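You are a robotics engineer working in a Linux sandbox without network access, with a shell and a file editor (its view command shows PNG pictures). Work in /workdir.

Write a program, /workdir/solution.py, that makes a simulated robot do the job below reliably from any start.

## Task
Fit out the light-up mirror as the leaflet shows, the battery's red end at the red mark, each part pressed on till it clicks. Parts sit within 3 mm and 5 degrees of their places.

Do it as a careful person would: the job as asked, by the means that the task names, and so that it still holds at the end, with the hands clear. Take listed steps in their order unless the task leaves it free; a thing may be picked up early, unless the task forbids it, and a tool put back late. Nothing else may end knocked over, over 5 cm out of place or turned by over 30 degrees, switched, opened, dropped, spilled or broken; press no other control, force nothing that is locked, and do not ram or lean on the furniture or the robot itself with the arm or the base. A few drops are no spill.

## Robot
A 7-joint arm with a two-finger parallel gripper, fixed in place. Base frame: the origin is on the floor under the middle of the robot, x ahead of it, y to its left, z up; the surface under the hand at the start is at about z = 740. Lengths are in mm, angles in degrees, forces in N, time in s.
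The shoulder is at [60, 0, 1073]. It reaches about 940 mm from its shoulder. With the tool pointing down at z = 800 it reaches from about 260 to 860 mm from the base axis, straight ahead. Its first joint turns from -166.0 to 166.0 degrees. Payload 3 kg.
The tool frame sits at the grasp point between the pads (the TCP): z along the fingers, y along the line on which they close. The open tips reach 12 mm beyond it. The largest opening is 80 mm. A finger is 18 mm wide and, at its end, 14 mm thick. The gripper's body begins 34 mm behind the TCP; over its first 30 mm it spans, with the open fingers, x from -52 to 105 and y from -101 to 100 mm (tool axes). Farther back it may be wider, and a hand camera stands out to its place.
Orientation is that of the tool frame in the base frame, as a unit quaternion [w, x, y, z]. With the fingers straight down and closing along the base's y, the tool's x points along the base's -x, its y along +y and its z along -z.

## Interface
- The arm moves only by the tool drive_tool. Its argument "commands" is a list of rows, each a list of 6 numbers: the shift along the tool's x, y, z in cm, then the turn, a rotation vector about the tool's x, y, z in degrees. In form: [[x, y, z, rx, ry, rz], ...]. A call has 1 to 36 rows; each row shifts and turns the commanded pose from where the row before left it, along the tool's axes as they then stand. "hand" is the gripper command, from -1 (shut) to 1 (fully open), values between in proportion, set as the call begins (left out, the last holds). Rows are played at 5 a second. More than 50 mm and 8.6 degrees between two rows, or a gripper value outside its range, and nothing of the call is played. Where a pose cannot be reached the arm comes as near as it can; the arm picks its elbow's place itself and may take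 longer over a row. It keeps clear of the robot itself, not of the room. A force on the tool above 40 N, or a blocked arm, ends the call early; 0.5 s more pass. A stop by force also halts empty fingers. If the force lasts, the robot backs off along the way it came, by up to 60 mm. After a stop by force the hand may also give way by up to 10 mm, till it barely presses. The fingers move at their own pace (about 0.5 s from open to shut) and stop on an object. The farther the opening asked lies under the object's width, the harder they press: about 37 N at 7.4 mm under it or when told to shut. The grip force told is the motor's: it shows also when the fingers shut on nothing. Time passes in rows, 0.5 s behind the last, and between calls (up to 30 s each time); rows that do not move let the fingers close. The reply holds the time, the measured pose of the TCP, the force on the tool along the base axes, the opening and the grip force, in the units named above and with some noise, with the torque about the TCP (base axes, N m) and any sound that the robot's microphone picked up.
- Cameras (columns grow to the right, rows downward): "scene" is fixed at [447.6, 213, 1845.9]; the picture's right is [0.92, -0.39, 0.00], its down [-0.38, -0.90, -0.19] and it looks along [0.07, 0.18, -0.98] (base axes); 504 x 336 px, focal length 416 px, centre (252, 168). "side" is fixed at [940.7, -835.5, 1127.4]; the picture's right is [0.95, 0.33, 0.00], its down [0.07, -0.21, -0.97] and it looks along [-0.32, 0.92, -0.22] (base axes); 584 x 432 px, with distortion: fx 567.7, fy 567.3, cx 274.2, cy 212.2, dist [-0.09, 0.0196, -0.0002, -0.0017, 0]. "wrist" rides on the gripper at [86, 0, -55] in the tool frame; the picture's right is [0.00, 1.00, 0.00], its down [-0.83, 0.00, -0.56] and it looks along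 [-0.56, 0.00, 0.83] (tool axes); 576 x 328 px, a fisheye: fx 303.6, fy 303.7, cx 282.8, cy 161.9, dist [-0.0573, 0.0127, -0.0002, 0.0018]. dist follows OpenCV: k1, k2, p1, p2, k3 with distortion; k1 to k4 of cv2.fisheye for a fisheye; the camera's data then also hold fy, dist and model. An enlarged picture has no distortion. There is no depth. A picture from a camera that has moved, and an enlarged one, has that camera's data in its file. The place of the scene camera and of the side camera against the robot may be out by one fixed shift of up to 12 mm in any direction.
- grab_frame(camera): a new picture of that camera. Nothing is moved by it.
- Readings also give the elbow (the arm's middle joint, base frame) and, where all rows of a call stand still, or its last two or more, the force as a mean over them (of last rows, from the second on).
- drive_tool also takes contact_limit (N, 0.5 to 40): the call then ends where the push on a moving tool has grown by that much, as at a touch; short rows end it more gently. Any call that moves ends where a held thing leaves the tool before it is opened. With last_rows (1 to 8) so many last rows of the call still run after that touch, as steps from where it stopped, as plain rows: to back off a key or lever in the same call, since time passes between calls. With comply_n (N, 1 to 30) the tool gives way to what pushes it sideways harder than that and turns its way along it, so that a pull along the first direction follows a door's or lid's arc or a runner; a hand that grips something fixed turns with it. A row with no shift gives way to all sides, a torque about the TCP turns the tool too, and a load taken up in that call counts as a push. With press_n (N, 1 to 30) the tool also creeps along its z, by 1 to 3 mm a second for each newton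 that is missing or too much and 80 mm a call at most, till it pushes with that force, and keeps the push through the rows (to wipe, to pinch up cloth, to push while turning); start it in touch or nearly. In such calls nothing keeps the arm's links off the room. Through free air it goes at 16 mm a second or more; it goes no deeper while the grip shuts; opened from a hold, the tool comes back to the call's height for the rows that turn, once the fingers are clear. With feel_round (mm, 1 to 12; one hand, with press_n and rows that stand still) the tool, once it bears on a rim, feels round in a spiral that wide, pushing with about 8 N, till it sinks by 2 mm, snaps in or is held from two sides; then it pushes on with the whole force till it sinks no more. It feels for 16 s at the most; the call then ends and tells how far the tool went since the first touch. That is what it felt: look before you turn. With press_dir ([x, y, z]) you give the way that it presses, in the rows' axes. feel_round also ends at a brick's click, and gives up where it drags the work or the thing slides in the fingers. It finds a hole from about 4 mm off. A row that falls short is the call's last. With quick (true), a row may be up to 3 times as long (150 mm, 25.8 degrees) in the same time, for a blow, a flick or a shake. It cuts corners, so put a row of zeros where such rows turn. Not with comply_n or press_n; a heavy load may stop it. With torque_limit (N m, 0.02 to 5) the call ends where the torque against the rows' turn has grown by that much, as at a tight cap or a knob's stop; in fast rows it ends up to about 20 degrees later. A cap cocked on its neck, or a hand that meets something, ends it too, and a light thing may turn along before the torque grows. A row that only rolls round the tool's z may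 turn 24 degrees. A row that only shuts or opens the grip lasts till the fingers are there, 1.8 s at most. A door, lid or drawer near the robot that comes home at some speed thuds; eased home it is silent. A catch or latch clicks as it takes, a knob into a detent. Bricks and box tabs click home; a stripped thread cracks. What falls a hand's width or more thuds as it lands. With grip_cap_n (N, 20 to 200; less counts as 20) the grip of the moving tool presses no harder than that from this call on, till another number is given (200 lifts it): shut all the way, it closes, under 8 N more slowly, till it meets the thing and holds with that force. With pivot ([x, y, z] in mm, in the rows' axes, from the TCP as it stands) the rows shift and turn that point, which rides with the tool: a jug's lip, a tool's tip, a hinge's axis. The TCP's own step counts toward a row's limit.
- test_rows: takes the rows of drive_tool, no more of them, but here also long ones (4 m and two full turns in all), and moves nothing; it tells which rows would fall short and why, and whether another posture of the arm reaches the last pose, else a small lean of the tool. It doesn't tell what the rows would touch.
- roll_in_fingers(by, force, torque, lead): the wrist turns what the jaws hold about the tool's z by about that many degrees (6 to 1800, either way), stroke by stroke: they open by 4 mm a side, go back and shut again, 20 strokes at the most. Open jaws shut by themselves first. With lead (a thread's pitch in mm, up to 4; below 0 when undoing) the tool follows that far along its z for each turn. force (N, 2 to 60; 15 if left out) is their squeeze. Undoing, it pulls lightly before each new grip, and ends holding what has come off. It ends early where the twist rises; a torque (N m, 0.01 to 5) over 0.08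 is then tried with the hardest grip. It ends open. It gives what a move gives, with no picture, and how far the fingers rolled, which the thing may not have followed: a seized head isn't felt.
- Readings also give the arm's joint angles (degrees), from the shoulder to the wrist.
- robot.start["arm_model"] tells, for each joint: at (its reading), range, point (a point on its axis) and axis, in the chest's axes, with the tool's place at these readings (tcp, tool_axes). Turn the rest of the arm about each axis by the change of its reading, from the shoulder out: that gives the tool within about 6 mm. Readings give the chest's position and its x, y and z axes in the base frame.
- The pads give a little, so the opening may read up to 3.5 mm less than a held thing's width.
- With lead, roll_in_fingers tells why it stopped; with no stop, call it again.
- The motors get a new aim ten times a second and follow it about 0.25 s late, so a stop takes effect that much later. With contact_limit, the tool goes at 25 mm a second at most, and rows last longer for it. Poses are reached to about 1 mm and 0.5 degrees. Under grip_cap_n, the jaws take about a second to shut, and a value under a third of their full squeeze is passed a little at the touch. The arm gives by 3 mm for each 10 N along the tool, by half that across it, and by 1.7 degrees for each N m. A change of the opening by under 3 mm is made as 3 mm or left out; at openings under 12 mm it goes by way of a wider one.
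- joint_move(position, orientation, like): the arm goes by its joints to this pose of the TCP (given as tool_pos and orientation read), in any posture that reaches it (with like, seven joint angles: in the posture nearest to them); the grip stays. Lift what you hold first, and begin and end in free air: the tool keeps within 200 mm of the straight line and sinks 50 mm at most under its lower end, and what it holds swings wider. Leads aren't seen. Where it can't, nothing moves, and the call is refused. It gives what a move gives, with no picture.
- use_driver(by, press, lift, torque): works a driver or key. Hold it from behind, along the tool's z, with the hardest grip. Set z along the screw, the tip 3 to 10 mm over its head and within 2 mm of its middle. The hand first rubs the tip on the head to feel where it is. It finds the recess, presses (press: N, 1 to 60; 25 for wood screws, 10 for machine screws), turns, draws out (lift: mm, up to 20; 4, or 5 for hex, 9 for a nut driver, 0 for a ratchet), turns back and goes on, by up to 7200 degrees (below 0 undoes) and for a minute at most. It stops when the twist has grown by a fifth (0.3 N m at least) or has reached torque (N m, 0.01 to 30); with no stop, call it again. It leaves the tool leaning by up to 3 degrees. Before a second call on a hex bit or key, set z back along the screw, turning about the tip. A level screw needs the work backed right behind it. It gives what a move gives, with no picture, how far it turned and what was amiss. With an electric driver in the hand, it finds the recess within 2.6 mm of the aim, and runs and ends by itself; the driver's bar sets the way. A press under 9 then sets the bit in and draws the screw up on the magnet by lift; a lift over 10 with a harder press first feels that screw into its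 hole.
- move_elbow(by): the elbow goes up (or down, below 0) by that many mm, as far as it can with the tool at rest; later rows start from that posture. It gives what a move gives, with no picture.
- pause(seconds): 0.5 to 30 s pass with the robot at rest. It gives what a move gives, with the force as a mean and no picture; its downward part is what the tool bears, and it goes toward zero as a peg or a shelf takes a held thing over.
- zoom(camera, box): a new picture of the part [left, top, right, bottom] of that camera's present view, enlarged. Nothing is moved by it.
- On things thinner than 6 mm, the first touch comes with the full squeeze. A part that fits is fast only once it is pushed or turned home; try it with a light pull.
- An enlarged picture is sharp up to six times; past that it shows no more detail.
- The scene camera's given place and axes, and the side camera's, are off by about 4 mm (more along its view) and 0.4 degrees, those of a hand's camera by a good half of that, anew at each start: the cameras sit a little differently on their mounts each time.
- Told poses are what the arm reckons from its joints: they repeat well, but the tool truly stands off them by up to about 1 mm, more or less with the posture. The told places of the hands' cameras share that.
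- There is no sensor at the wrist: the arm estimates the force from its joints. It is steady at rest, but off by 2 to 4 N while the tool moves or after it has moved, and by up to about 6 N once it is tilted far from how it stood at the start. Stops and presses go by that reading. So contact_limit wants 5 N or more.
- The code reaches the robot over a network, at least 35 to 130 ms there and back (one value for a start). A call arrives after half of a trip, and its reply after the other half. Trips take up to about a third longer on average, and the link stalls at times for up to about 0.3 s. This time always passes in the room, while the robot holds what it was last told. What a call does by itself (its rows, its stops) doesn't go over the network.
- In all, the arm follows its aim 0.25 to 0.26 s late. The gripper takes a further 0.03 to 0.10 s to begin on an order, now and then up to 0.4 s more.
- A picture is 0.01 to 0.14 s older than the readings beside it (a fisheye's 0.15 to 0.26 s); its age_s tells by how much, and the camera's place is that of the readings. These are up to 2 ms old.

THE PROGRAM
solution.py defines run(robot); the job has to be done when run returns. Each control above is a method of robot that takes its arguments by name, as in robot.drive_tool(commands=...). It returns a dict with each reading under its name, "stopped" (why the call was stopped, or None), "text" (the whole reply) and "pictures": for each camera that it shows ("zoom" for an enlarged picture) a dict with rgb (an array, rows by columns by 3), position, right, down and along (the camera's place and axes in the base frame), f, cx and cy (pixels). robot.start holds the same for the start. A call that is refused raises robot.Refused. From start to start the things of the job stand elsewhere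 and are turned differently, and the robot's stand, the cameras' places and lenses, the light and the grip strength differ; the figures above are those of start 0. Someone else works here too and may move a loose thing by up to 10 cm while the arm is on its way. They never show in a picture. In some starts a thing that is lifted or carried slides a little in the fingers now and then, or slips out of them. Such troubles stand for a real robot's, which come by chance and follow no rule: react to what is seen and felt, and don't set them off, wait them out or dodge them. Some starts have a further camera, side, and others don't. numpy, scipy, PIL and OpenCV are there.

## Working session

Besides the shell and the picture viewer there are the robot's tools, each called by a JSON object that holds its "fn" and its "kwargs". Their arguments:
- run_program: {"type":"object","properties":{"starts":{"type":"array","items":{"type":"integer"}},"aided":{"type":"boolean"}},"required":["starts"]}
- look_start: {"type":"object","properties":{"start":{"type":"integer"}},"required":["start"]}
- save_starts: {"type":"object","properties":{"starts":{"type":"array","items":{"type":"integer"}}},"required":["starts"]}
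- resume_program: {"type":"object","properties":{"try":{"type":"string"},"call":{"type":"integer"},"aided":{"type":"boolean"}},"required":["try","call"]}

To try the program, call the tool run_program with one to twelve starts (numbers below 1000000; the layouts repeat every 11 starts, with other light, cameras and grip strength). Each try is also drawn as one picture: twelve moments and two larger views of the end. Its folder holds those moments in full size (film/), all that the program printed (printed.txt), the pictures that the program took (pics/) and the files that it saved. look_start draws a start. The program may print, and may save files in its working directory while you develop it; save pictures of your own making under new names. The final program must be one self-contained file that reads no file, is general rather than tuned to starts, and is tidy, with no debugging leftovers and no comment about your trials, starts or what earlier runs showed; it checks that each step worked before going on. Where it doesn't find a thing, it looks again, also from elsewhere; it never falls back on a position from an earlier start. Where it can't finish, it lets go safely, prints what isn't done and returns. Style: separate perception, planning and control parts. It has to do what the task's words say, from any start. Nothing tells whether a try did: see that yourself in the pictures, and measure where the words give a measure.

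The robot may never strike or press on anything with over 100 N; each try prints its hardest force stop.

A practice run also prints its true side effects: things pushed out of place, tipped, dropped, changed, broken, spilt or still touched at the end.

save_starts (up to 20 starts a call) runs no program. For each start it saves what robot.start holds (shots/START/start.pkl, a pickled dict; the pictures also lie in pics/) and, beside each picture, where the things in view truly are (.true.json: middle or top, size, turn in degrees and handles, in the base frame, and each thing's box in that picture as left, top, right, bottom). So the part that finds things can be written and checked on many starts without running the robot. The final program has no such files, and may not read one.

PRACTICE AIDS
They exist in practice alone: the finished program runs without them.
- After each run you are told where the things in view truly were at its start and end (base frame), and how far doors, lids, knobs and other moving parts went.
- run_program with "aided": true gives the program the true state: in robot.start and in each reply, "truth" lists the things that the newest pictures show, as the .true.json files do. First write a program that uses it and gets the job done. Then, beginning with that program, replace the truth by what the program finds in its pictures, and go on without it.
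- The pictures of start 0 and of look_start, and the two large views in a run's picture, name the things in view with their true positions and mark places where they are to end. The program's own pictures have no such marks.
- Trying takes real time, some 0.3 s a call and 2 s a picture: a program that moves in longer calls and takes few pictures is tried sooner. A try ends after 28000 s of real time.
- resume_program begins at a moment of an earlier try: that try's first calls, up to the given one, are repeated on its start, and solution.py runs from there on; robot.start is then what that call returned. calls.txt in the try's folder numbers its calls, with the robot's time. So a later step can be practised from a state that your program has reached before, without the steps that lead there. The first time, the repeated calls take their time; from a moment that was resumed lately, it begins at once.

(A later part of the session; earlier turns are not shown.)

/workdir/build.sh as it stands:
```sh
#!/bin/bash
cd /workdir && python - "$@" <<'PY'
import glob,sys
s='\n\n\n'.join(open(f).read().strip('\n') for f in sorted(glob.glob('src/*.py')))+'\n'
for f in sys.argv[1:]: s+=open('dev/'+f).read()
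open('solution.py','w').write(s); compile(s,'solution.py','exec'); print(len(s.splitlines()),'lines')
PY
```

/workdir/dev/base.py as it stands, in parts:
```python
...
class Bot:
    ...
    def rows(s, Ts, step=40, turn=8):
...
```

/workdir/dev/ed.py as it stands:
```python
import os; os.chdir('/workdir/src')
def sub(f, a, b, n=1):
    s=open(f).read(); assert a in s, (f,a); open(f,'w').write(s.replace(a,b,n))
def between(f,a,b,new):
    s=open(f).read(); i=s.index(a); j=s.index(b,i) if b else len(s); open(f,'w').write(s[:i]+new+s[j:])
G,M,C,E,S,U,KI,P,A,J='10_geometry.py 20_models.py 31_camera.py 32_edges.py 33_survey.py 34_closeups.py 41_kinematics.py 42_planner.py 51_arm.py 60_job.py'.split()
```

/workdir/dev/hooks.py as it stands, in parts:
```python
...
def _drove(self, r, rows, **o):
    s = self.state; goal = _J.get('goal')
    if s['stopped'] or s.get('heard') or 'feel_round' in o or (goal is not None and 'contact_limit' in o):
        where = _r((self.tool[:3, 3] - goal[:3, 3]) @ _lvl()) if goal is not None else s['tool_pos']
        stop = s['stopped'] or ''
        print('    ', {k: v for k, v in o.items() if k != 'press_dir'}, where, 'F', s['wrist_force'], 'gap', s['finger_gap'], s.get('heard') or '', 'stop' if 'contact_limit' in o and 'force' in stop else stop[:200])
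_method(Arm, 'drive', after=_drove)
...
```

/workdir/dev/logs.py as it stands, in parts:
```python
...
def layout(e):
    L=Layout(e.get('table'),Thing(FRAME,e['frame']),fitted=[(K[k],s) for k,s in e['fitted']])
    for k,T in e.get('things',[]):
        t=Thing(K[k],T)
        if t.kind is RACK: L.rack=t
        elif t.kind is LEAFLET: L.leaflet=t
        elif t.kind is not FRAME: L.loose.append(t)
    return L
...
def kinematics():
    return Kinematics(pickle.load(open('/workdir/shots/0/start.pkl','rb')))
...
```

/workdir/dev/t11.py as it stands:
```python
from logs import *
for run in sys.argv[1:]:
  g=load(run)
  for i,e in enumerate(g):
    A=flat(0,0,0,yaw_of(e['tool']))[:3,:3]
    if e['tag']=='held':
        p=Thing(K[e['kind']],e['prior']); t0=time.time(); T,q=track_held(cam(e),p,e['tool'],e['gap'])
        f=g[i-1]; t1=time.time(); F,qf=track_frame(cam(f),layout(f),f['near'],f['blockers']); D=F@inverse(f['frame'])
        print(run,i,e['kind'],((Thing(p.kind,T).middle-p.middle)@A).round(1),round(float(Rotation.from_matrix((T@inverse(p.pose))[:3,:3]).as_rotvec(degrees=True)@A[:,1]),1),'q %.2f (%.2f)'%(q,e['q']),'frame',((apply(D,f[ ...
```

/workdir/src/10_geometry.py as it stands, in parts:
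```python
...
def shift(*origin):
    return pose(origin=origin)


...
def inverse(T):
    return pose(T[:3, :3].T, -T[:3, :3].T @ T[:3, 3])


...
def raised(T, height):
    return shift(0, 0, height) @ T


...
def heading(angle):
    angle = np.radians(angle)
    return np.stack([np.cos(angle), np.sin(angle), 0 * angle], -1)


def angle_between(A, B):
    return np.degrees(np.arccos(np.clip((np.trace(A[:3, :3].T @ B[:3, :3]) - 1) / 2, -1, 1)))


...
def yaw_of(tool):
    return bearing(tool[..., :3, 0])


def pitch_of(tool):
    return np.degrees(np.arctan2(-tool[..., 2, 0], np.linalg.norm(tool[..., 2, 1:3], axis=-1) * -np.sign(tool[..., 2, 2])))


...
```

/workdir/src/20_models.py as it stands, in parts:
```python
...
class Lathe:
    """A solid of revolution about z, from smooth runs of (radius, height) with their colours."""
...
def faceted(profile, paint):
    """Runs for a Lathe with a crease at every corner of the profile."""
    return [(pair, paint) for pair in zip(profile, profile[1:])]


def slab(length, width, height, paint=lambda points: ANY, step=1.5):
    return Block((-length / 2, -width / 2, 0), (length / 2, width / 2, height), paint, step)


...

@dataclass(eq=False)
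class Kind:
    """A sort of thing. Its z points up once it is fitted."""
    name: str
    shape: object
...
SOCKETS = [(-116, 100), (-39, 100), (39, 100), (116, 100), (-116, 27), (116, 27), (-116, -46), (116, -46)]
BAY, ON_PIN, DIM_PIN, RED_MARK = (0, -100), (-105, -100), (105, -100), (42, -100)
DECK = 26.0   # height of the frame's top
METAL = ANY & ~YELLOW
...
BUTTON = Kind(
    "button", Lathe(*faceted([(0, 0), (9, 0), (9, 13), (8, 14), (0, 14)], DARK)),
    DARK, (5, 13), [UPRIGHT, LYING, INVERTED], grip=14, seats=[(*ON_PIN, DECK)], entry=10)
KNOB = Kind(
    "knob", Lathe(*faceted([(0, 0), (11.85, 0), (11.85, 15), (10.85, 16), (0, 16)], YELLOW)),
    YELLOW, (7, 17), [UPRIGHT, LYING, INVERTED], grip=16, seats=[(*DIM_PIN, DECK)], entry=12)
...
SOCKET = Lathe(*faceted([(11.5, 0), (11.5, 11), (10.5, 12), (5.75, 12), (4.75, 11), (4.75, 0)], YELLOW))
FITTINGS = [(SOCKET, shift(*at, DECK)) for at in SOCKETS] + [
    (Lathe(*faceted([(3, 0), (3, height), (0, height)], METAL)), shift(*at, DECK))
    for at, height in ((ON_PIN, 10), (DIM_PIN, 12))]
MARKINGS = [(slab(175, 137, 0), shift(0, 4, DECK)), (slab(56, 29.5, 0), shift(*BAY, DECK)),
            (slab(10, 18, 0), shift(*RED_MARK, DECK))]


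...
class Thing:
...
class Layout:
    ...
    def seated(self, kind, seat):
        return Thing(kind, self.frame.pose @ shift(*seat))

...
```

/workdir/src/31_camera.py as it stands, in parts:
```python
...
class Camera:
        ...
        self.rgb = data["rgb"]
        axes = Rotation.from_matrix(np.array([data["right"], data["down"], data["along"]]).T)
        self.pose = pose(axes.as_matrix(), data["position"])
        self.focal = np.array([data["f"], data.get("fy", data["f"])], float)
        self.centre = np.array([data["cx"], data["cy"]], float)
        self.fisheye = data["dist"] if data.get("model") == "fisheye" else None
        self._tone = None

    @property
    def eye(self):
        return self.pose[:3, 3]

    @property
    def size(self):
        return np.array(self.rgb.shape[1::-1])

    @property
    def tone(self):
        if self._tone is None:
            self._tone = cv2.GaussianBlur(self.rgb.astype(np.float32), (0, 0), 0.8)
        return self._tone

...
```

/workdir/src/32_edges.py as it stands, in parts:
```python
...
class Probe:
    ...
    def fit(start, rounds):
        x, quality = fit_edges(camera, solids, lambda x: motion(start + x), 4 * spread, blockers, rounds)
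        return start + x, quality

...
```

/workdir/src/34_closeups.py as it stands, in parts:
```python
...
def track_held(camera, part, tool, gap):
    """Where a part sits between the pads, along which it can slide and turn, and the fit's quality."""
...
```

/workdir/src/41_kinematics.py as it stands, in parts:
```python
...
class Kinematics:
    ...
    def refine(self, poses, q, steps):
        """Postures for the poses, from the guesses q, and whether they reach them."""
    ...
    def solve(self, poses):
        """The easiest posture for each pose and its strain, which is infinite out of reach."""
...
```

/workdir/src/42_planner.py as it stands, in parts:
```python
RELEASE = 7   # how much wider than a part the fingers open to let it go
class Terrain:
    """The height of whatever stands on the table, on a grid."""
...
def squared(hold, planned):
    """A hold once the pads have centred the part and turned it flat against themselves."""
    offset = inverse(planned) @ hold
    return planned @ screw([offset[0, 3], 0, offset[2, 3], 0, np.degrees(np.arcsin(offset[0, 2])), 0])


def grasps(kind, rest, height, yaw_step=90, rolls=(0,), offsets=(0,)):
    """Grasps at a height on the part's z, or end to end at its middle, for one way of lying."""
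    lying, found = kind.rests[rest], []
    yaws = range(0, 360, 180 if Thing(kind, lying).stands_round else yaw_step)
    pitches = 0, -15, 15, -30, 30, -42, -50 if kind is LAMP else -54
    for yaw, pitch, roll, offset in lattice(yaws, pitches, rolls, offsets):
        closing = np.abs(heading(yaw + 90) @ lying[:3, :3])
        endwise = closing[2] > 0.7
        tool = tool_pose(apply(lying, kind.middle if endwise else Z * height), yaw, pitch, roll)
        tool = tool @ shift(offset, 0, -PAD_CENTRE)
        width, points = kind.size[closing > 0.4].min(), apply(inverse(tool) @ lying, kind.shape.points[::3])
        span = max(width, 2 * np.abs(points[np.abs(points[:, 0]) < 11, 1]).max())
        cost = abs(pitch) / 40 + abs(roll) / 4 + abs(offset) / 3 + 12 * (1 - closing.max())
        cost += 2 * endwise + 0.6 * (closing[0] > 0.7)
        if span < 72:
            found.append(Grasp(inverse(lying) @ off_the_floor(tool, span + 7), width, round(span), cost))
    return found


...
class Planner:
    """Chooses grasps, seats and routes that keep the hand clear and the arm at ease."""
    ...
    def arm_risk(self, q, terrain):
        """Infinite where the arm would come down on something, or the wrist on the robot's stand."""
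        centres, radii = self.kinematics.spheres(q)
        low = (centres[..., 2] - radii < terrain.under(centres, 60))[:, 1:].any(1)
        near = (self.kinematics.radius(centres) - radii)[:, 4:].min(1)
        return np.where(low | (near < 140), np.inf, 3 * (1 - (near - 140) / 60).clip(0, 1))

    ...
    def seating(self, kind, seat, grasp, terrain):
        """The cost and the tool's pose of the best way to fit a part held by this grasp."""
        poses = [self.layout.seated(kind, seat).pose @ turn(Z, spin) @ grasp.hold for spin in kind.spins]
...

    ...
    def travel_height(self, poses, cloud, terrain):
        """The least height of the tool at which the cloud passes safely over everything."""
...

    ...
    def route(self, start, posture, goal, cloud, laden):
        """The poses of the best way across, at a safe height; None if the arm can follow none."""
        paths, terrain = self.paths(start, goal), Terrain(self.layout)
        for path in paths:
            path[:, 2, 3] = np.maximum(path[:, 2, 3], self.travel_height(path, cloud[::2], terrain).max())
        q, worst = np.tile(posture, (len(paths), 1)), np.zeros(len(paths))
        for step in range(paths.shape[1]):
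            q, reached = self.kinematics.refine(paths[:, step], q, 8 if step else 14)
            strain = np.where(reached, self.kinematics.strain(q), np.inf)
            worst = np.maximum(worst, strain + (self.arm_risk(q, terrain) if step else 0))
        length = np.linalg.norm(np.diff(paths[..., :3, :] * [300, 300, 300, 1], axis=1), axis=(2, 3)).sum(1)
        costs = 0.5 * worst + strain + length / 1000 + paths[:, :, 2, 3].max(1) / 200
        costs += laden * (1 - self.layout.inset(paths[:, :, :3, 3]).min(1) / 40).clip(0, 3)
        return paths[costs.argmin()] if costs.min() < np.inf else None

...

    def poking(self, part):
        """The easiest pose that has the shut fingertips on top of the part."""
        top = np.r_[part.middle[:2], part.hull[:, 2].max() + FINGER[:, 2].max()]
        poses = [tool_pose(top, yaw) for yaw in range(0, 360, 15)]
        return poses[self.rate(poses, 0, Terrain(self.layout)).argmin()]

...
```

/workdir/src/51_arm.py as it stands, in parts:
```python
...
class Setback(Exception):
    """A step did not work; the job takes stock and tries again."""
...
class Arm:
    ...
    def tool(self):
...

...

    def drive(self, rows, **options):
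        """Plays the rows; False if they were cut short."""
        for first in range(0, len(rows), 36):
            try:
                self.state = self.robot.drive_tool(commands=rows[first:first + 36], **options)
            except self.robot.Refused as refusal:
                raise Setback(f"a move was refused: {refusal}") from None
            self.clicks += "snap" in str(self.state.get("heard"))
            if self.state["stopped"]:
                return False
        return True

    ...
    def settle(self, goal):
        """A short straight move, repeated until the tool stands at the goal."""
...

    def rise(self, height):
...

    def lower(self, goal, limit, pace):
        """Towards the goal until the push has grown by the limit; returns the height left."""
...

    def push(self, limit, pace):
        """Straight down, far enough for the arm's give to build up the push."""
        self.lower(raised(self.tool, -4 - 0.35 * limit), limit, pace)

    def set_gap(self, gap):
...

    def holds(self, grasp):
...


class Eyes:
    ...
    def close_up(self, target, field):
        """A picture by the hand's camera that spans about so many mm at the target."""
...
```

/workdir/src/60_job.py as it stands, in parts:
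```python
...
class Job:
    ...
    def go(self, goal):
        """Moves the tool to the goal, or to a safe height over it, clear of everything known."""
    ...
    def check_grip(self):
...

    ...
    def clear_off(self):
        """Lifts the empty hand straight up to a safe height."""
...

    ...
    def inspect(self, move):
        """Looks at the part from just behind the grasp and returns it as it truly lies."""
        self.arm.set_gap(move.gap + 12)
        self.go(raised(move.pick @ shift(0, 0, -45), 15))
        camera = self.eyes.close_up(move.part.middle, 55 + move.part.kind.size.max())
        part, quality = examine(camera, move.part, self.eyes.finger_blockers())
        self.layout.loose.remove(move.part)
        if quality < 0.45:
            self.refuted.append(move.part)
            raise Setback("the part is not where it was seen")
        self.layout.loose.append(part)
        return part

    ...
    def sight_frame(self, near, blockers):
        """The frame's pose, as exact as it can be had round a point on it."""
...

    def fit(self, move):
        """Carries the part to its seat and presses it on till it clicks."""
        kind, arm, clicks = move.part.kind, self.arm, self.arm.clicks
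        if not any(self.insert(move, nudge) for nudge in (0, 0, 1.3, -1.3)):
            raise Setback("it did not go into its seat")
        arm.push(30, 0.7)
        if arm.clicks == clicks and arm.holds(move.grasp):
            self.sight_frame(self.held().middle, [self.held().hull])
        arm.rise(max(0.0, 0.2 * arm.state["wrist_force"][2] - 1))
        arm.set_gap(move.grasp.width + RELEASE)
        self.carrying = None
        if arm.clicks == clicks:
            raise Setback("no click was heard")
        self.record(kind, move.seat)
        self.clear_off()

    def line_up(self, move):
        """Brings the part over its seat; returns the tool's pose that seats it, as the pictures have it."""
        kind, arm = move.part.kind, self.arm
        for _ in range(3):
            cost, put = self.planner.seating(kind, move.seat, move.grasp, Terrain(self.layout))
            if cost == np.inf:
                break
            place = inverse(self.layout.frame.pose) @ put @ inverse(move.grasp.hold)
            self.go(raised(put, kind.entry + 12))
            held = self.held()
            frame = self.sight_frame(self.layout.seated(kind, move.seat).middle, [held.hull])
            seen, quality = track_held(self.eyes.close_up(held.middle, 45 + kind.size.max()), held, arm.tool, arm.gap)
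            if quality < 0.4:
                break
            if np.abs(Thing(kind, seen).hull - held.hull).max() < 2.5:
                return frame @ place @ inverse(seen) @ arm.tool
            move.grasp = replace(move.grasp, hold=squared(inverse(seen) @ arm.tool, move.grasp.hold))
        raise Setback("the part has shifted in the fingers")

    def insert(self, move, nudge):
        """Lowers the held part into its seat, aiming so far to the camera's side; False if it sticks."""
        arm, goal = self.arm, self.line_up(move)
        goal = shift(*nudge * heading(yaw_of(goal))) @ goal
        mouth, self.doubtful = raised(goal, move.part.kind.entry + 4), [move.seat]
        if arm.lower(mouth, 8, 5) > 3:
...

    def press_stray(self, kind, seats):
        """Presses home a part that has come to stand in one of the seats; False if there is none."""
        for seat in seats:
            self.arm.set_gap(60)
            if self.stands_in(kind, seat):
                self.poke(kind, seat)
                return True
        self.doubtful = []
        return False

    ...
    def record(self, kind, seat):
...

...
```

View /workdir/m1.png

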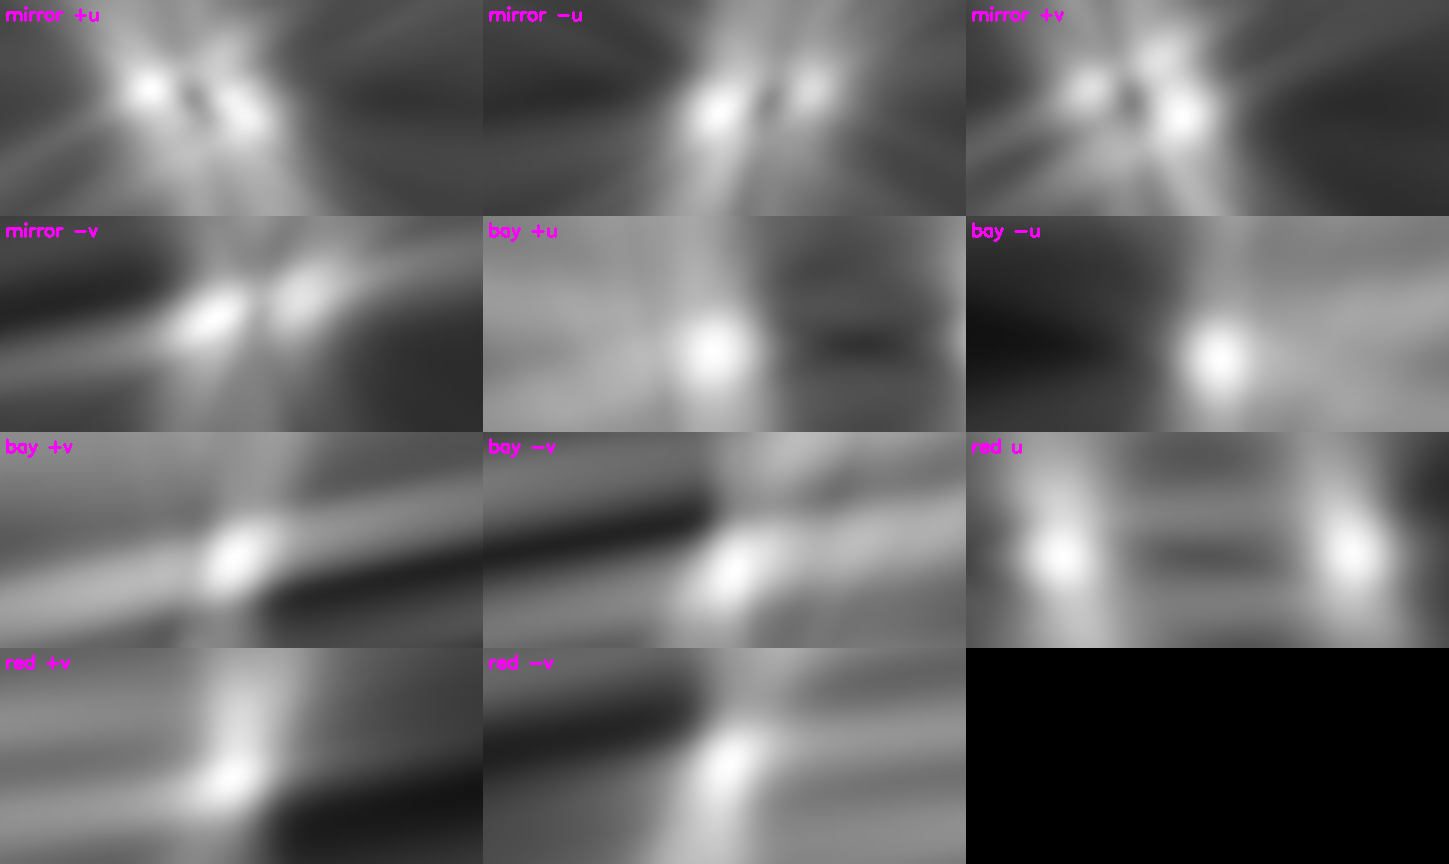

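```bash
cd /workdir/dev && python - <<'E'
from ed import *
between(M,'FITTINGS = [','\n\n@dataclass(eq=False)\nclass Thing','''FITTINGS = [(SOCKET, shift(*at, DECK)) for at in SOCKETS] + [
    (Lathe(*faceted([(3, 0), (3, height - 1), (2, height), (0, height)], METAL)), shift(*at, DECK))
    for at, height in ((ON_PIN, 10), (DIM_PIN, 12))]
MARKINGS = [(slab(176, 138, 0), shift(0, 3, DECK + 0.4)), (slab(170, 132, 0), shift(0, 3, DECK + 1.2)),
            (slab(55.2, 29.5, 0), shift(*BAY, DECK - 0.4)), (slab(9.6, 17.6, 0), shift(*RED_MARK, DECK))]
''')
sub(P,'''        cost = abs(pitch) / 40 + abs(roll) / 4''','''        cost = abs(pitch) / (5 if kind in (BUTTON, KNOB) else 40) + abs(roll) / 4''')
between(J,'    def fit(self, move)','    def press_stray','''    def fit(self, move):
        """Carries the part to its seat and presses it on till it clicks."""
        arm, clicks = self.arm, self.arm.clicks
        for nudge in (0, 0, 1.3, -1.3):
            height = self.insert(move, nudge)
            if arm.clicks > clicks or height < 3:
                break
            self.check_grip()
        else:
            raise Setback("it did not go into its seat")
        if arm.clicks == clicks and arm.holds(move.grasp):
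            self.sight_frame(self.held().middle, [self.held().hull])
        if arm.clicks > clicks:
            self.record(move.part.kind, move.seat)
        self.carrying = None
        arm.rise(max(0.0, 0.2 * arm.load - 1))
        arm.set_gap(move.grasp.width + RELEASE)
        self.clear_off()
        if arm.clicks == clicks:
            raise Setback("no click was heard")

    def line_up(self, move):
        """Brings the part over its seat; returns the tool's pose that seats it, as the pictures have it."""
        kind, arm = move.part.kind, self.arm
        for _ in range(3):
            place = inverse(self.layout.frame.pose) @ move.put @ inverse(move.grasp.hold)
            self.go(raised(move.put, kind.entry + 12))
            held = self.held()
            frame = self.sight_frame(self.layout.seated(kind, move.seat).middle, [held.hull])
            seen, quality = track_held(self.eyes.close_up(held.middle, 45 + kind.size.max()), held, arm.tool, arm.gap)
            if quality < 0.45:
                break
            if np.abs(Thing(kind, seen).hull - held.hull).max() < 2.5 and angle_between(seen, held.pose) < 4:
                move.put = self.layout.frame.pose @ place @ move.grasp.hold
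                return frame @ place @ inverse(seen) @ arm.tool
            move.grasp = replace(move.grasp, hold=squared(inverse(seen) @ arm.tool, move.grasp.hold))
            cost, move.put = self.planner.seating(kind, move.seat, move.grasp, Terrain(self.layout))
            if cost == np.inf:
                break
        raise Setback("the part has shifted in the fingers")

    def insert(self, move, nudge):
        """Presses the held part into its seat, aiming so far to the camera's side; returns the height left.

        The full push comes only once the part has entered the seat.
        """
        arm, goal = self.arm, self.line_up(move)
        goal = shift(*nudge * heading(yaw_of(goal))) @ goal
        mouth, self.doubtful = raised(goal, move.part.kind.entry + 4), [move.seat]
        if arm.lower(mouth, 8, 5) > 3:
            raise Setback("the hand met something on its way down")
        arm.settle(mouth)
        if arm.lower(raised(goal, -1), 7, 2) > 4:
            arm.push(15, 1)
        if arm.tool[2, 3] - goal[2, 3] < 7:
            arm.push(31, 0.7)
        return arm.tool[2, 3] - goal[2, 3]

''')
sub(A,'''        """Straight down, far enough for the arm's give to build up the push."""
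        self.lower(raised(self.tool, -4 - 0.35 * limit), limit, pace)''','''        """Straight down until the push reaches the limit, far enough for the arm's give to build it up."""
        self.lower(raised(self.tool, -7 - 0.35 * limit), max(7.0, limit - max(0.0, self.load - 3)), pace)''')
sub(A,'''    def drive(self, rows''','''    @property
    def load(self):
        """How hard the tool presses down."""
        return self.state["wrist_force"][2]

    def drive(self, rows''')
E
cat > t18.py <<'E'
from logs import *
g=load(sys.argv[1]); e=g[int(sys.argv[2])]; L=layout(e); L.clutter=e['clutter']; Pl=Planner(kinematics(),L)
start,posture,goal,cloud,laden=e['args']; print(np.degrees(Pl.kinematics.limits).round().tolist(), yaw_of(start),pitch_of(start),yaw_of(goal),pitch_of(goal), np.degrees(Pl.kinematics.solve([goal])[0]).round())
paths,terrain=Pl.paths(start,goal),Terrain(L)
for path in paths: path[:,2,3]=np.maximum(path[:,2,3],Pl.travel_height(path,cloud[::2],terrain).max())
q=np.tile(posture,(len(paths),1)); rows=[]
for step in range(25):
    q,reached=Pl.kinematics.refine(paths[:,step],q,8 if step else 14); risk=Pl.arm_risk(q,terrain)
    rows.append(['x' if not r else 'R' if k==np.inf else '.' for r,k in zip(reached,risk)])
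for p,r,qq in zip(paths,np.array(rows).T,q): print(''.join(r),round(p[:,2,3].max()),np.degrees(qq).round())
E
python t18.py 021_start1 34
```

```text
[[-164.0, 164.0], [-99.0, 99.0], [-164.0, 164.0], [6.0, 174.0], [-164.0, 164.0], [-33.0, 179.0], [-209.0, 119.0]] 18.45737482577891 40.326719628587476 -136.24340286017275 -50.00000000000001 [[ 15.  79. -19.  31. -11. 111. -40.]]
........................x 832 [ 12.  89. -23.  11.  -7. 120. -43.]
........................x 832 [ 14.  85. -23.  19.  -7. 117. -42.]
........xxxxxxxxxxxxxxxxx 832 [  -3.   90.   74.   23. -100.  126.  -44.]
.......xxxxxxxxxxxxxxxxxx 832 [ -2.  90.  73.  23. -97. 126. -64.]
........................x 832 [ 18.  73. -23.  43.  -8. 106. -40.]
........................x 832 [ 13.  88. -24.  14.  -7. 119. -42.]
.......xxxxxxxxxxxxxxxxxx 832 [ -9.  88.  72.  33. -94. 127. -44.]
.......xxxxxxxxxxxxxxxxxx 832 [  3.  91.  66.  13. -95. 125. -44.]
```

```bash
cd /workdir/dev && sed -i 's/q,8 if step else 14)/q,8 if 0<step<20 else 16)/' t18.py && python t18.py 021_start1 34 | cut -c1-100; python - <<'E'
from ed import *
sub(P,"q, 8 if step else 14)","q, 8 if 0 < step < 20 else 16)")
E
python t11.py 021_start{0,1,2,3,4,5} > /tmp/o.txt; python - <<'E'
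import re,numpy as np,collections
D=collections.defaultdict(list)
for l in open('/tmp/o.txt'):
    m=re.search(r' (\w+) \[.*frame \[(.*?)\] (\S+) q (\S+)',l); D[m.group(1)].append([*map(float,m.group(2).split()),float(m.group(3)),float(m.group(4))])
for k,v in D.items(): v=np.array(v); print(k,len(v),'mean',v.mean(0).round(2),'sd',v.std(0).round(2),'minq',v[:,4].min())
E
grep -n "frame \[-\?[2-9]\." /workdir/runs/021_start*/printed.txt | cut -c15-120
```

```text
[[-164.0, 164.0], [-99.0, 99.0], [-164.0, 164.0], [6.0, 174.0], [-164.0, 164.0], [-33.0, 179.0], [-2
........................x 832 [ 12.  89. -18.  11. -13. 121. -42.]
........................x 832 [ 12.  85. -15.  19. -15. 117. -41.]
........xxxxxxxxxxxxxxxxx 832 [ -4.  81.  45.  31. -69. 121. -29.]
.......xxxxxxxxxxxxxxxxxx 832 [ -5.  84.  55.  31. -79. 124. -29.]
........................x 832 [ 15.  72. -16.  42. -14. 107. -38.]
........................x 832 [ 12.  88. -16.  13. -14. 120. -42.]
.......xxxxxxxxxxxxxxxxxx 832 [  6.  87.  29.  14. -58. 122. -37.]
.......xxxxxxxxxxxxxxxxxx 832 [ -4.  83.  51.  31. -74. 123. -29.]
lamp 48 mean [ 0.01 -0.06  0.13  0.04  0.9 ] sd [0.79 0.54 0.2  0.09 0.03] minq 0.82
globe 49 mean [-0.03 -0.12  0.16  0.1   0.91] sd [0.45 0.54 0.16 0.09 0.03] minq 0.84
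battery 13 mean [-0.35 -0.33  0.18  0.08  0.95] sd [0.67 0.54 0.16 0.09 0.02] minq 0.92
cover 8 mean [-0.11  0.32 -0.    0.14  0.91] sd [0.56 0.63 0.14 0.1  0.02] minq 0.89
button 9 mean [-0.17 -0.14  0.12  0.18  0.9 ] sd [0.66 0.75 0.16 0.09 0.04] minq 0.79
knob 15 mean [ 0.2  -0.01  0.07  0.19  0.9 ] sd [0.75 0.62 0.12 0.12 0.03] minq 0.83
021_start3/printed.txt:16:  #9 frame [-2.9, 1.5, -0.6] [0.0, 0.0, 0.7] q0.79
021_start3/printed.txt:28:  #13 frame [4.4, -1.5, 0.0] [0.0, 0.0, -0.7] q0.84
021_start5/printed.txt:190:  #73 frame [2.0, 0.2, 1.8] [0.0, 0.0, 0.0] q0.82
```

```bash
cd /workdir/dev && python - <<'E'
from ed import *
sub(P,'''    def poking(self, part):''','''    def looking(self, pick):
        """A pose short of a grasp from which the hand's camera sees the part, as far back as is easy."""
        poses = [raised(pick @ shift(0, 0, -back), 15 + (45 - back) / 2) for back in (45, 22, 0)]
        return poses[np.argmin(self.kinematics.solve(poses)[1] + [0, 1.5, 3])]

    def poking(self, part):''')
sub(J,"self.go(raised(move.pick @ shift(0, 0, -45), 15))","self.go(self.planner.looking(move.pick))")
sub(J,"                move.put = self.layout.frame.pose @ place @ move.grasp.hold\n","                move.put = self.layout.frame.pose @ place @ move.grasp.hold\n")
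h=open('/workdir/dev/hooks.py').read()
h=h.replace("'stop' if 'contact_limit' in o and 'force' in stop else stop[:200]","'stop' if 'contact_limit' in o and 'force' in stop and 'passed its limit' not in stop else stop[:200]")
h=h.replace("print('    ', {k: v for k, v in o.items() if k != 'press_dir'}","print('    ', {k: round(v, 1) for k, v in o.items()}")
open('/workdir/dev/hooks.py','w').write(h)
E
cd .. && ./build.sh hooks.py
```

```text
1878 lines
```

{"fn": "run_program", "kwargs": {"starts": [6,7,8,9,10,13,16,22]}}

```text
start 6: the program ran to its end; ended at 1390 s after 653 calls; force stops 0; side effects: none; picture: runs/022_start6/film.png
truly, at the start (base frame, mm): mirror frame middle [526.0, 304.0, 759.0], turned -55.0 degrees; plug-in lamp middle [856.0, 175.0, 748.0], turned -165.0 degrees; frosted globe middle [247.0, 356.0, 758.0], turned -86.0 degrees; plug-in lamp middle [425.0, 119.0, 748.0], turned -114.0 degrees; frosted globe middle [398.0, 593.0, 758.0], turned 50.0 degrees; plug-in lamp middle [693.0, -56.0, 748.0], turned 102.0 degrees; frosted globe middle [212.0, 624.0, 758.0], turned -169.0 degrees; plug-in lamp middle [797.0, 6.0, 748.0], turned -39.0 degrees; frosted globe middle [311.0, 396.0, 758.0], turned 125.0 degrees; plug-in lamp middle [784.0, 325.0, 748.0], turned -20.0 degrees; frosted globe middle [249.0, 474.0, 758.0], turned 27.0 degrees; plug-in lamp middle [867.0, 13.0, 748.0], turned -100.0 degrees; frosted globe middle [434.0, 705.0, 758.0], turned 74.0 degrees; plug-in lamp middle [710.0, 28.0, 748.0], turned -65.0 degrees; frosted globe middle [160.0, 391.0, 758.0], turned 167.0 degrees; plug-in lamp middle [771.0, -36.0, 748.0], turned -27.0 degrees
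truly, at the end (base frame, mm): mirror frame middle [526.0, 303.0, 759.0], turned -55.0 degrees; plug-in lamp middle [585.0, 393.0, 782.0], turned 4.0 degrees; frosted globe middle [614.0, 224.0, 789.0], turned -100.0 degrees; plug-in lamp middle [422.0, 372.0, 782.0], turned 53.0 degrees; frosted globe middle [481.0, 414.0, 789.0], turned -70.0 degrees; plug-in lamp middle [630.0, 329.0, 782.0], turned -10.0 degrees; frosted globe middle [674.0, 266.0, 789.0], turned -85.0 degrees; plug-in lamp middle [555.0, 182.0, 782.0], turned -21.0 degrees; frosted globe middle [422.0, 372.0, 789.0], turned -70.0 degrees; plug-in lamp middle [674.0, 266.0, 782.0], turned -38.0 degrees; frosted globe middle [585.0, 393.0, 789.0], turned -85.0 degrees; plug-in lamp middle [481.0, 414.0, 782.0], turned 1.0 degrees; frosted globe middle [630.0, 329.0, 789.0], turned -85.0 degrees; plug-in lamp middle [541.0, 456.0, 782.0], turned -10.0 degrees; frosted globe middle [541.0, 456.0, 789.0], turned -55.0 degrees; plug-in lamp middle [614.0, 224.0, 782.0], turned 22.0 degrees
                                                                                                                                                                                                                                                                                                                                                                                                                                                                                                                                                                                                                                                                                                                                                                                                                                                                                                                                                                                                                                                                                                                                                                                                                                                                                                                                                                           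                                                                                                                                                                                                                                                                                                                                                                                                                                                                                                                                                                                                                                                                                                                                                                                                                                                                                                                                                                                                                                                                                                                                                                                
END fitted 20 sim 1390 real 1468 cpu 90

start 7: the program ran to its end; ended at 1376 s after 657 calls; force stops 0; side effects: none; picture: runs/022_start7/film.png
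truly, at the start (base frame, mm): mirror frame middle [680.0, 31.0, 759.0], turned 174.0 degrees; plug-in lamp middle [462.0, -215.0, 748.0], turned -96.0 degrees; frosted globe middle [829.0, 278.0, 758.0], turned -114.0 degrees; plug-in lamp middle [601.0, -460.0, 748.0], turned -121.0 degrees; frosted globe middle [782.0, 366.0, 758.0], turned -71.0 degrees; plug-in lamp middle [488.0, -265.0, 748.0], turned 42.0 degrees; frosted globe middle [545.0, 371.0, 758.0], turned 145.0 degrees; plug-in lamp middle [794.0, -361.0, 748.0], turned 4.0 degrees; frosted globe middle [425.0, -13.0, 758.0], turned -35.0 degrees; plug-in lamp middle [511.0, -159.0, 748.0], turned 134.0 degrees; frosted globe middle [459.0, 184.0, 758.0], turned 142.0 degrees; plug-in lamp middle [552.0, -404.0, 748.0], turned -153.0 degrees; frosted globe middle [555.0, 224.0, 758.0], turned -148.0 degrees; plug-in lamp middle [644.0, -147.0, 748.0], turned 173.0 degrees; frosted globe middle [678.0, 311.0, 758.0], turned -6.0 degrees; plug-in lamp middle [711.0, -197.0, 748.0], turned 61.0 degrees
truly, at the end (base frame, mm): mirror frame middle [679.0, 30.0, 759.0], turned 174.0 degrees; plug-in lamp middle [568.0, 88.0, 782.0], turned 8.0 degrees; frosted globe middle [553.0, -57.0, 789.0], turned -126.0 degrees; plug-in lamp middle [707.0, -73.0, 782.0], turned -36.0 degrees; frosted globe middle [561.0, 15.0, 789.0], turned 131.0 degrees; plug-in lamp middle [784.0, -82.0, 782.0], turned -82.0 degrees; frosted globe middle [568.0, 88.0, 789.0], turned -96.0 degrees; plug-in lamp middle [553.0, -57.0, 782.0], turned -51.0 degrees; frosted globe middle [799.0, 64.0, 789.0], turned 23.0 degrees; plug-in lamp middle [791.0, -9.0, 782.0], turned -81.0 degrees; frosted globe middle [707.0,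 -73.0, 789.0], turned 174.0 degrees; plug-in lamp middle [630.0, -65.0, 782.0], turned -37.0 degrees; frosted globe middle [791.0, -9.0, 789.0], turned 23.0 degrees; plug-in lamp middle [799.0, 64.0, 782.0], turned 129.0 degrees; frosted globe middle [630.0, -65.0, 789.0], turned 174.0 degrees; plug-in lamp middle [561.0, 15.0, 782.0], turned -96.0 degrees
                                                                                                                                                                                                                                                                                                                                                                                                                                                                                                                                                                                                                                                                                                                                                                                                                                                                                                                                                                                                                                                                                                                                                                                                                                                                                                                                                                                                                                                                                                                                                                                                                                                                                                                                                                                                                                                                                                                                                                                                                                                                                                                        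                                                                                                                                                                                                                                                                                                                                                                                                                                   
END fitted 20 sim 1376 real 1445 cpu 91

start 8: the program ran to its end; ended at 1335 s after 625 calls; force stops 0; side effects: none; picture: runs/022_start8/film.png
truly, at the start (base frame, mm): mirror frame middle [396.0, 467.0, 759.0], turned -45.0 degrees; plug-in lamp middle [774.0, 203.0, 748.0], turned -79.0 degrees; frosted globe middle [277.0, 725.0, 758.0], turned 113.0 degrees; plug-in lamp middle [518.0, 80.0, 748.0], turned -103.0 degrees; frosted globe middle [246.0, 592.0, 758.0], turned -116.0 degrees; plug-in lamp middle [721.0, 120.0, 748.0], turned 5.0 degrees; frosted globe middle [253.0, 840.0, 758.0], turned 126.0 degrees; plug-in lamp middle [489.0, 120.0, 748.0], turned -26.0 degrees; frosted globe middle [212.0, 393.0, 758.0], turned 77.0 degrees; plug-in lamp middle [531.0, 237.0, 748.0], turned -142.0 degrees; frosted globe middle [174.0, 637.0, 758.0], turned -67.0 degrees; plug-in lamp middle [554.0, 202.0, 748.0], turned -104.0 degrees; frosted globe middle [142.0, 712.0, 758.0], turned 35.0 degrees; plug-in lamp middle [450.0, 222.0, 748.0], turned -101.0 degrees; frosted globe middle [81.0, 566.0, 758.0], turned 25.0 degrees; plug-in lamp middle [611.0, 435.0, 748.0], turned 49.0 degrees
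truly, at the end (base frame, mm): mirror frame middle [395.0, 466.0, 759.0], turned -45.0 degrees; plug-in lamp middle [445.0, 352.0, 782.0], turned 0.0 degrees; frosted globe middle [280.0, 515.0, 789.0], turned -135.0 degrees; plug-in lamp middle [547.0, 456.0, 782.0], turned 15.0 degrees; frosted globe middle [493.0, 510.0, 789.0], turned -89.0 degrees; plug-in lamp middle [496.0, 404.0, 782.0], turned 0.0 degrees; frosted globe middle [547.0, 456.0, 789.0], turned -89.0 degrees; plug-in lamp middle [437.0, 565.0, 782.0], turned 0.0 degrees; frosted globe middle [437.0, 565.0, 789.0], turned -104.0 degrees; plug-in lamp middle [493.0, 510.0, 782.0], turned -28.0 degrees; frosted globe middle [331.0, 567.0, 789.0], turned -134.0 degrees; plug-in lamp middle [382.0, 619.0, 782.0], turned 17.0 degrees; frosted globe middle [445.0, 352.0, 789.0], turned -134.0 degrees; plug-in lamp middle [280.0, 515.0, 782.0], turned 48.0 degrees; frosted globe middle [496.0, 404.0, 789.0], turned -89.0 degrees; plug-in lamp middle [331.0, 567.0, 782.0], turned 41.0 degrees
                                                                                                                                                                                                                                                                                                                                                                                                                                                                                                                                                                                                                                                                                                                                                                                                                                                                                                                                                                                                                                                                                                                                                                                                                                                                                                                                                                            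                                                                                                                                                                                                                                                                                                                                                                                                                                                                                                                                                                                                                                                                                                                                                                                                                                                                                                                                                                                                                                                                                                                                                                               
END fitted 20 sim 1335 real 1428 cpu 95

start 9: the program ran to its end; ended at 1423 s after 659 calls; force stops 0; side effects: none; picture: runs/022_start9/film.png
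truly, at the start (base frame, mm): mirror frame middle [589.0, -108.0, 759.0], turned -91.0 degrees; plug-in lamp middle [714.0, -380.0, 748.0], turned 100.0 degrees; frosted globe middle [696.0, 111.0, 758.0], turned 145.0 degrees; plug-in lamp middle [450.0, -419.0, 748.0], turned -169.0 degrees; frosted globe middle [714.0, 182.0, 758.0], turned -107.0 degrees; plug-in lamp middle [363.0, -393.0, 748.0], turned 156.0 degrees; frosted globe middle [423.0, 131.0, 758.0], turned 158.0 degrees; plug-in lamp middle [353.0, -314.0, 748.0], turned 130.0 degrees; frosted globe middle [451.0, 215.0, 758.0], turned -72.0 degrees; plug-in lamp middle [484.0, -298.0, 748.0], turned -117.0 degrees; frosted globe middle [389.0, 32.0, 758.0], turned -101.0 degrees; plug-in lamp middle [701.0, -292.0, 748.0], turned 22.0 degrees; frosted globe middle [594.0, 366.0, 758.0], turned 139.0 degrees; plug-in lamp middle [526.0, -479.0, 748.0], turned -28.0 degrees; frosted globe middle [530.0, 112.0, 758.0], turned 63.0 degrees; plug-in lamp middle [411.0, -159.0, 748.0], turned -143.0 degrees
truly, at the end (base frame, mm): mirror frame middle [588.0, -108.0, 759.0], turned -91.0 degrees; plug-in lamp middle [540.0, -223.0, 782.0], turned -63.0 degrees; frosted globe middle [540.0, -223.0, 789.0], turned -136.0 degrees; plug-in lamp middle [613.0, -224.0, 782.0], turned -62.0 degrees; frosted globe middle [687.0, -149.0, 789.0], turned -136.0 degrees; plug-in lamp middle [689.0, -71.0, 782.0], turned -31.0 degrees; frosted globe middle [691.0, 6.0, 789.0], turned -121.0 degrees; plug-in lamp middle [687.0, -149.0, 782.0], turned -46.0 degrees; frosted globe middle [689.0, -71.0, 789.0], turned -152.0 degrees; plug-in lamp middle [618.0, 8.0, 782.0], turned -31.0 degrees; frosted globe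 middle [613.0, -224.0, 789.0], turned -136.0 degrees; plug-in lamp middle [686.0, -226.0, 782.0], turned -45.0 degrees; frosted globe middle [686.0, -226.0, 789.0], turned -136.0 degrees; plug-in lamp middle [691.0, 6.0, 782.0], turned -33.0 degrees; frosted globe middle [545.0, 9.0, 789.0], turned -106.0 degrees; plug-in lamp middle [545.0, 9.0, 782.0], turned 15.0 degrees
                                                                                                                                                                                                                                                                                                                                                                                                                                                                                                                                                                                                                                                                                                                                                                                                                                                                                                                                                                                                                                                                                                                                                                                                                                                                                                                                                                                                                                                                                                                                                                                                                                                                                                                                                                                                                                                                                                                                                                                                                                                                                                      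                                                                                                                                                                                                                                                                                                                                                                                                                                                    
END fitted 20 sim 1423 real 1499 cpu 100

start 10: the program ran to its end; ended at 1319 s after 625 calls; force stops 0; side effects: none; picture: runs/022_start10/film.png
truly, at the start (base frame, mm): mirror frame middle [431.0, 361.0, 759.0], turned -45.0 degrees; plug-in lamp middle [703.0, -50.0, 748.0], turned -100.0 degrees; frosted globe middle [213.0, 654.0, 758.0], turned -137.0 degrees; plug-in lamp middle [486.0, 125.0, 748.0], turned -116.0 degrees; frosted globe middle [479.0, 636.0, 758.0], turned -42.0 degrees; plug-in lamp middle [810.0, 126.0, 748.0], turned 4.0 degrees; frosted globe middle [391.0, 720.0, 758.0], turned -14.0 degrees; plug-in lamp middle [780.0, 41.0, 748.0], turned 177.0 degrees; frosted globe middle [193.0, 427.0, 758.0], turned 114.0 degrees; plug-in lamp middle [430.0, 99.0, 748.0], turned 138.0 degrees; frosted globe middle [210.0, 513.0, 758.0], turned 35.0 degrees; plug-in lamp middle [625.0, 299.0, 748.0], turned -56.0 degrees; frosted globe middle [244.0, 575.0, 758.0], turned -71.0 degrees; plug-in lamp middle [502.0, 25.0, 748.0], turned -110.0 degrees; frosted globe middle [107.0, 495.0, 758.0], turned -99.0 degrees; plug-in lamp middle [537.0, 209.0, 748.0], turned 177.0 degrees
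truly, at the end (base frame, mm): mirror frame middle [432.0, 361.0, 759.0], turned -45.0 degrees; plug-in lamp middle [585.0, 350.0, 782.0], turned 15.0 degrees; frosted globe middle [585.0, 350.0, 789.0], turned -91.0 degrees; plug-in lamp middle [482.0, 247.0, 782.0], turned -2.0 degrees; frosted globe middle [533.0, 298.0, 789.0], turned -90.0 degrees; plug-in lamp middle [475.0, 459.0, 782.0], turned 14.0 degrees; frosted globe middle [421.0, 514.0, 789.0], turned -45.0 degrees; plug-in lamp middle [530.0, 404.0, 782.0], turned -2.0 degrees; frosted globe middle [482.0, 247.0, 789.0], turned -90.0 degrees; plug-in lamp middle [533.0, 298.0, 782.0], turned 32.0 degrees; frosted globe middle [318.0, 410.0, 789.0], turned -60.0 degrees; plug-in lamp middle [421.0, 514.0, 782.0], turned -3.0 degrees; frosted globe middle [369.0, 462.0, 789.0], turned -60.0 degrees; plug-in lamp middle [369.0, 462.0, 782.0], turned 13.0 degrees; frosted globe middle [475.0, 459.0, 789.0], turned -74.0 degrees; plug-in lamp middle [318.0, 410.0, 782.0], turned 93.0 degrees
                                                                                                                                                                                                                                                                                                                                                                                                                                                                                                                                                                                                                                                                                                                                                                                                                                                                                                                                                                                                                                                                                                                                                                                                                                                                                                                                                                              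                                                                                                                                                                                                                                                                                                                                                                                                                                                                                                                                                                                                                                                                                                                                                                                                                                                                                                                                                                                                                                                                                                                                                                             
END fitted 20 sim 1319 real 1406 cpu 83

start 13: the program ran to its end; ended at 1341 s after 628 calls; force stops 1, the hardest at 40 N; side effects: none; picture: runs/022_start13/film.png
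truly, at the start (base frame, mm): mirror frame middle [409.0, 447.0, 759.0], turned 46.0 degrees; plug-in lamp middle [647.0, 486.0, 748.0], turned -53.0 degrees; frosted globe middle [616.0, 547.0, 758.0], turned 172.0 degrees; plug-in lamp middle [464.0, 260.0, 748.0], turned -55.0 degrees; frosted globe middle [358.0, 691.0, 758.0], turned -136.0 degrees; plug-in lamp middle [617.0, 154.0, 748.0], turned 79.0 degrees; frosted globe middle [115.0, 816.0, 758.0], turned 62.0 degrees; plug-in lamp middle [572.0, 210.0, 748.0], turned 11.0 degrees; frosted globe middle [450.0, 698.0, 758.0], turned -3.0 degrees; plug-in lamp middle [728.0, 128.0, 748.0], turned 141.0 degrees; frosted globe middle [202.0, 628.0, 758.0], turned -29.0 degrees; plug-in lamp middle [522.0, 314.0, 748.0], turned 133.0 degrees; frosted globe middle [255.0, 577.0, 758.0], turned 178.0 degrees; plug-in lamp middle [601.0, 349.0, 748.0], turned 98.0 degrees; frosted globe middle [168.0, 755.0, 758.0], turned -57.0 degrees; plug-in lamp middle [508.0, 235.0, 748.0], turned 71.0 degrees
truly, at the end (base frame, mm): mirror frame middle [410.0, 447.0, 759.0], turned 46.0 degrees; plug-in lamp middle [310.0, 488.0, 782.0], turned 48.0 degrees; frosted globe middle [363.0, 332.0, 789.0], turned -59.0 degrees; plug-in lamp middle [470.0, 550.0, 782.0], turned -16.0 degrees; frosted globe middle [310.0, 382.0, 789.0], turned -44.0 degrees; plug-in lamp middle [363.0, 332.0, 782.0], turned 17.0 degrees; frosted globe middle [523.0, 499.0, 789.0], turned -74.0 degrees; plug-in lamp middle [257.0, 433.0, 782.0], turned 73.0 degrees; frosted globe middle [310.0, 488.0, 789.0], turned -54.0 degrees; plug-in lamp middle [364.0, 544.0, 782.0], turned 63.0 degrees; frosted globe middle [418.0, 600.0, 789.0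], turned -74.0 degrees; plug-in lamp middle [310.0, 382.0, 782.0], turned -42.0 degrees; frosted globe middle [257.0, 433.0, 789.0], turned -59.0 degrees; plug-in lamp middle [418.0, 600.0, 782.0], turned -14.0 degrees; frosted globe middle [470.0, 550.0, 789.0], turned -73.0 degrees; plug-in lamp middle [523.0, 499.0, 782.0], turned -14.0 degrees
                                                                                                                                                                                                                                                                                                                                                                                                                                                                                                                                                                                                                                                                                                                                                                                                                                                                                                                                                                                                                                                                                                                                                                                                                                                                                                                                                                                                                                                                                                                                                                                                                                                                                                                                                                                                                                                                                                                                                                                                                                                                                                                                 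                                                                                                                                                                                                                                                                                                                                                                                                                          
END fitted 20 sim 1341 real 1441 cpu 91

start 16: the program ran to its end; ended at 1568 s after 727 calls; force stops 0; side effects: none; picture: runs/022_start16/film.png
truly, at the start (base frame, mm): mirror frame middle [461.0, 399.0, 759.0], turned -142.0 degrees; plug-in lamp middle [814.0, 137.0, 748.0], turned 6.0 degrees; frosted globe middle [74.0, 689.0, 758.0], turned 166.0 degrees; plug-in lamp middle [479.0, 17.0, 748.0], turned 13.0 degrees; frosted globe middle [265.0, 571.0, 758.0], turned -159.0 degrees; plug-in lamp middle [577.0, 159.0, 748.0], turned 31.0 degrees; frosted globe middle [212.0, 479.0, 758.0], turned -167.0 degrees; plug-in lamp middle [398.0, 121.0, 748.0], turned 13.0 degrees; frosted globe middle [156.0, 387.0, 758.0], turned 66.0 degrees; plug-in lamp middle [665.0, 18.0, 748.0], turned -32.0 degrees; frosted globe middle [152.0, 611.0, 758.0], turned -29.0 degrees; plug-in lamp middle [570.0, -7.0, 748.0], turned 92.0 degrees; frosted globe middle [396.0, 754.0, 758.0], turned -114.0 degrees; plug-in lamp middle [530.0, 179.0, 748.0], turned 162.0 degrees; frosted globe middle [351.0, 600.0, 758.0], turned 34.0 degrees; plug-in lamp middle [498.0, 123.0, 748.0], turned 86.0 degrees
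truly, at the end (base frame, mm): mirror frame middle [462.0, 398.0, 759.0], turned -142.0 degrees; plug-in lamp middle [493.0, 295.0, 782.0], turned -29.0 degrees; frosted globe middle [570.0, 448.0, 789.0], turned -68.0 degrees; plug-in lamp middle [570.0, 448.0, 782.0], turned 38.0 degrees; frosted globe middle [432.0, 248.0, 789.0], turned -82.0 degrees; plug-in lamp middle [342.0, 363.0, 782.0], turned 173.0 degrees; frosted globe middle [387.0, 306.0, 789.0], turned -52.0 degrees; plug-in lamp middle [525.0, 506.0, 782.0], turned -7.0 degrees; frosted globe middle [615.0, 390.0, 789.0], turned -82.0 degrees; plug-in lamp middle [554.0, 343.0, 782.0], turned -8.0 degrees; frosted globe middle [525.0, 506.0, 789.0], turned -82.0 degrees; plug-in lamp middle [432.0, 248.0, 782.0], turned 8.0 degrees; frosted globe middle [493.0, 295.0, 789.0], turned -83.0 degrees; plug-in lamp middle [387.0, 306.0, 782.0], turned -37.0 degrees; frosted globe middle [342.0, 363.0, 789.0], turned -67.0 degrees; plug-in lamp middle [615.0, 390.0, 782.0], turned 5.0 degrees
                                                                                                                                                                                                                                                                                                                                                                                                                                                                                                                                                                                                                                                                                                                                                                                                                                                                                                                                                                                                                                                                                                                                                                                                                                                                                                                                                                            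                                                                                                                                                                                                                                                                                                                                                                                                                                                                                                                                                                                                                                                                                                                                                                                                                                                                                                                                                                                                                                                                                                                                                                              
END fitted 20 sim 1568 real 1590 cpu 135

start 22: the program ran to its end; ended at 1381 s after 653 calls; force stops 0; side effects: none; picture: runs/022_start22/film.png
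truly, at the start (base frame, mm): mirror frame middle [490.0, 362.0, 759.0], turned -45.0 degrees; plug-in lamp middle [826.0, 284.0, 748.0], turned -123.0 degrees; frosted globe middle [182.0, 628.0, 758.0], turned -36.0 degrees; plug-in lamp middle [799.0, 314.0, 748.0], turned 9.0 degrees; frosted globe middle [448.0, 645.0, 758.0], turned -162.0 degrees; plug-in lamp middle [789.0, 258.0, 748.0], turned 116.0 degrees; frosted globe middle [424.0, 569.0, 758.0], turned -65.0 degrees; plug-in lamp middle [875.0, 145.0, 748.0], turned 33.0 degrees; frosted globe middle [264.0, 482.0, 758.0], turned 39.0 degrees; plug-in lamp middle [628.0, 143.0, 748.0], turned -24.0 degrees; frosted globe middle [118.0, 519.0, 758.0], turned -45.0 degrees; plug-in lamp middle [756.0, 383.0, 748.0], turned -46.0 degrees; frosted globe middle [525.0, 593.0, 758.0], turned 107.0 degrees; plug-in lamp middle [800.0, 0.0, 748.0], turned -99.0 degrees; frosted globe middle [347.0, 595.0, 758.0], turned -106.0 degrees; plug-in lamp middle [886.0, 214.0, 748.0], turned 39.0 degrees
truly, at the end (base frame, mm): mirror frame middle [490.0, 360.0, 759.0], turned -45.0 degrees; plug-in lamp middle [479.0, 513.0, 782.0], turned 17.0 degrees; frosted globe middle [589.0, 403.0, 789.0], turned -45.0 degrees; plug-in lamp middle [589.0, 403.0, 782.0], turned 1.0 degrees; frosted globe middle [534.0, 458.0, 789.0], turned -75.0 degrees; plug-in lamp middle [591.0, 297.0, 782.0], turned -13.0 degrees; frosted globe middle [376.0, 410.0, 789.0], turned -60.0 degrees; plug-in lamp middle [539.0, 245.0, 782.0], turned -13.0 degrees; frosted globe middle [427.0, 461.0, 789.0], turned -60.0 degrees; plug-in lamp middle [376.0, 410.0, 782.0], turned 76.0 degrees; frosted globe middle [643.0, 348.0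, 789.0], turned -90.0 degrees; plug-in lamp middle [643.0, 348.0, 782.0], turned -13.0 degrees; frosted globe middle [539.0, 245.0, 789.0], turned -90.0 degrees; plug-in lamp middle [427.0, 461.0, 782.0], turned 35.0 degrees; frosted globe middle [591.0, 297.0, 789.0], turned -90.0 degrees; plug-in lamp middle [534.0, 458.0, 782.0], turned -15.0 degrees
                                                                                                                                                                                                                                                                                                                                                                                                                                                                                                                                                                                                                                                                                                                                                                                                                                                                                                                                                                                                                                                                                                                                                                                                                                                                                                                                                                                                                                                                                                                                                                                                                                                                                                                                                                                                                                                                                                                                                                                                                                                                                                                           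                                                                                                                                                                                                                                                                                                                                                                                                                                
END fitted 20 sim 1381 real 1463 cpu 88
```

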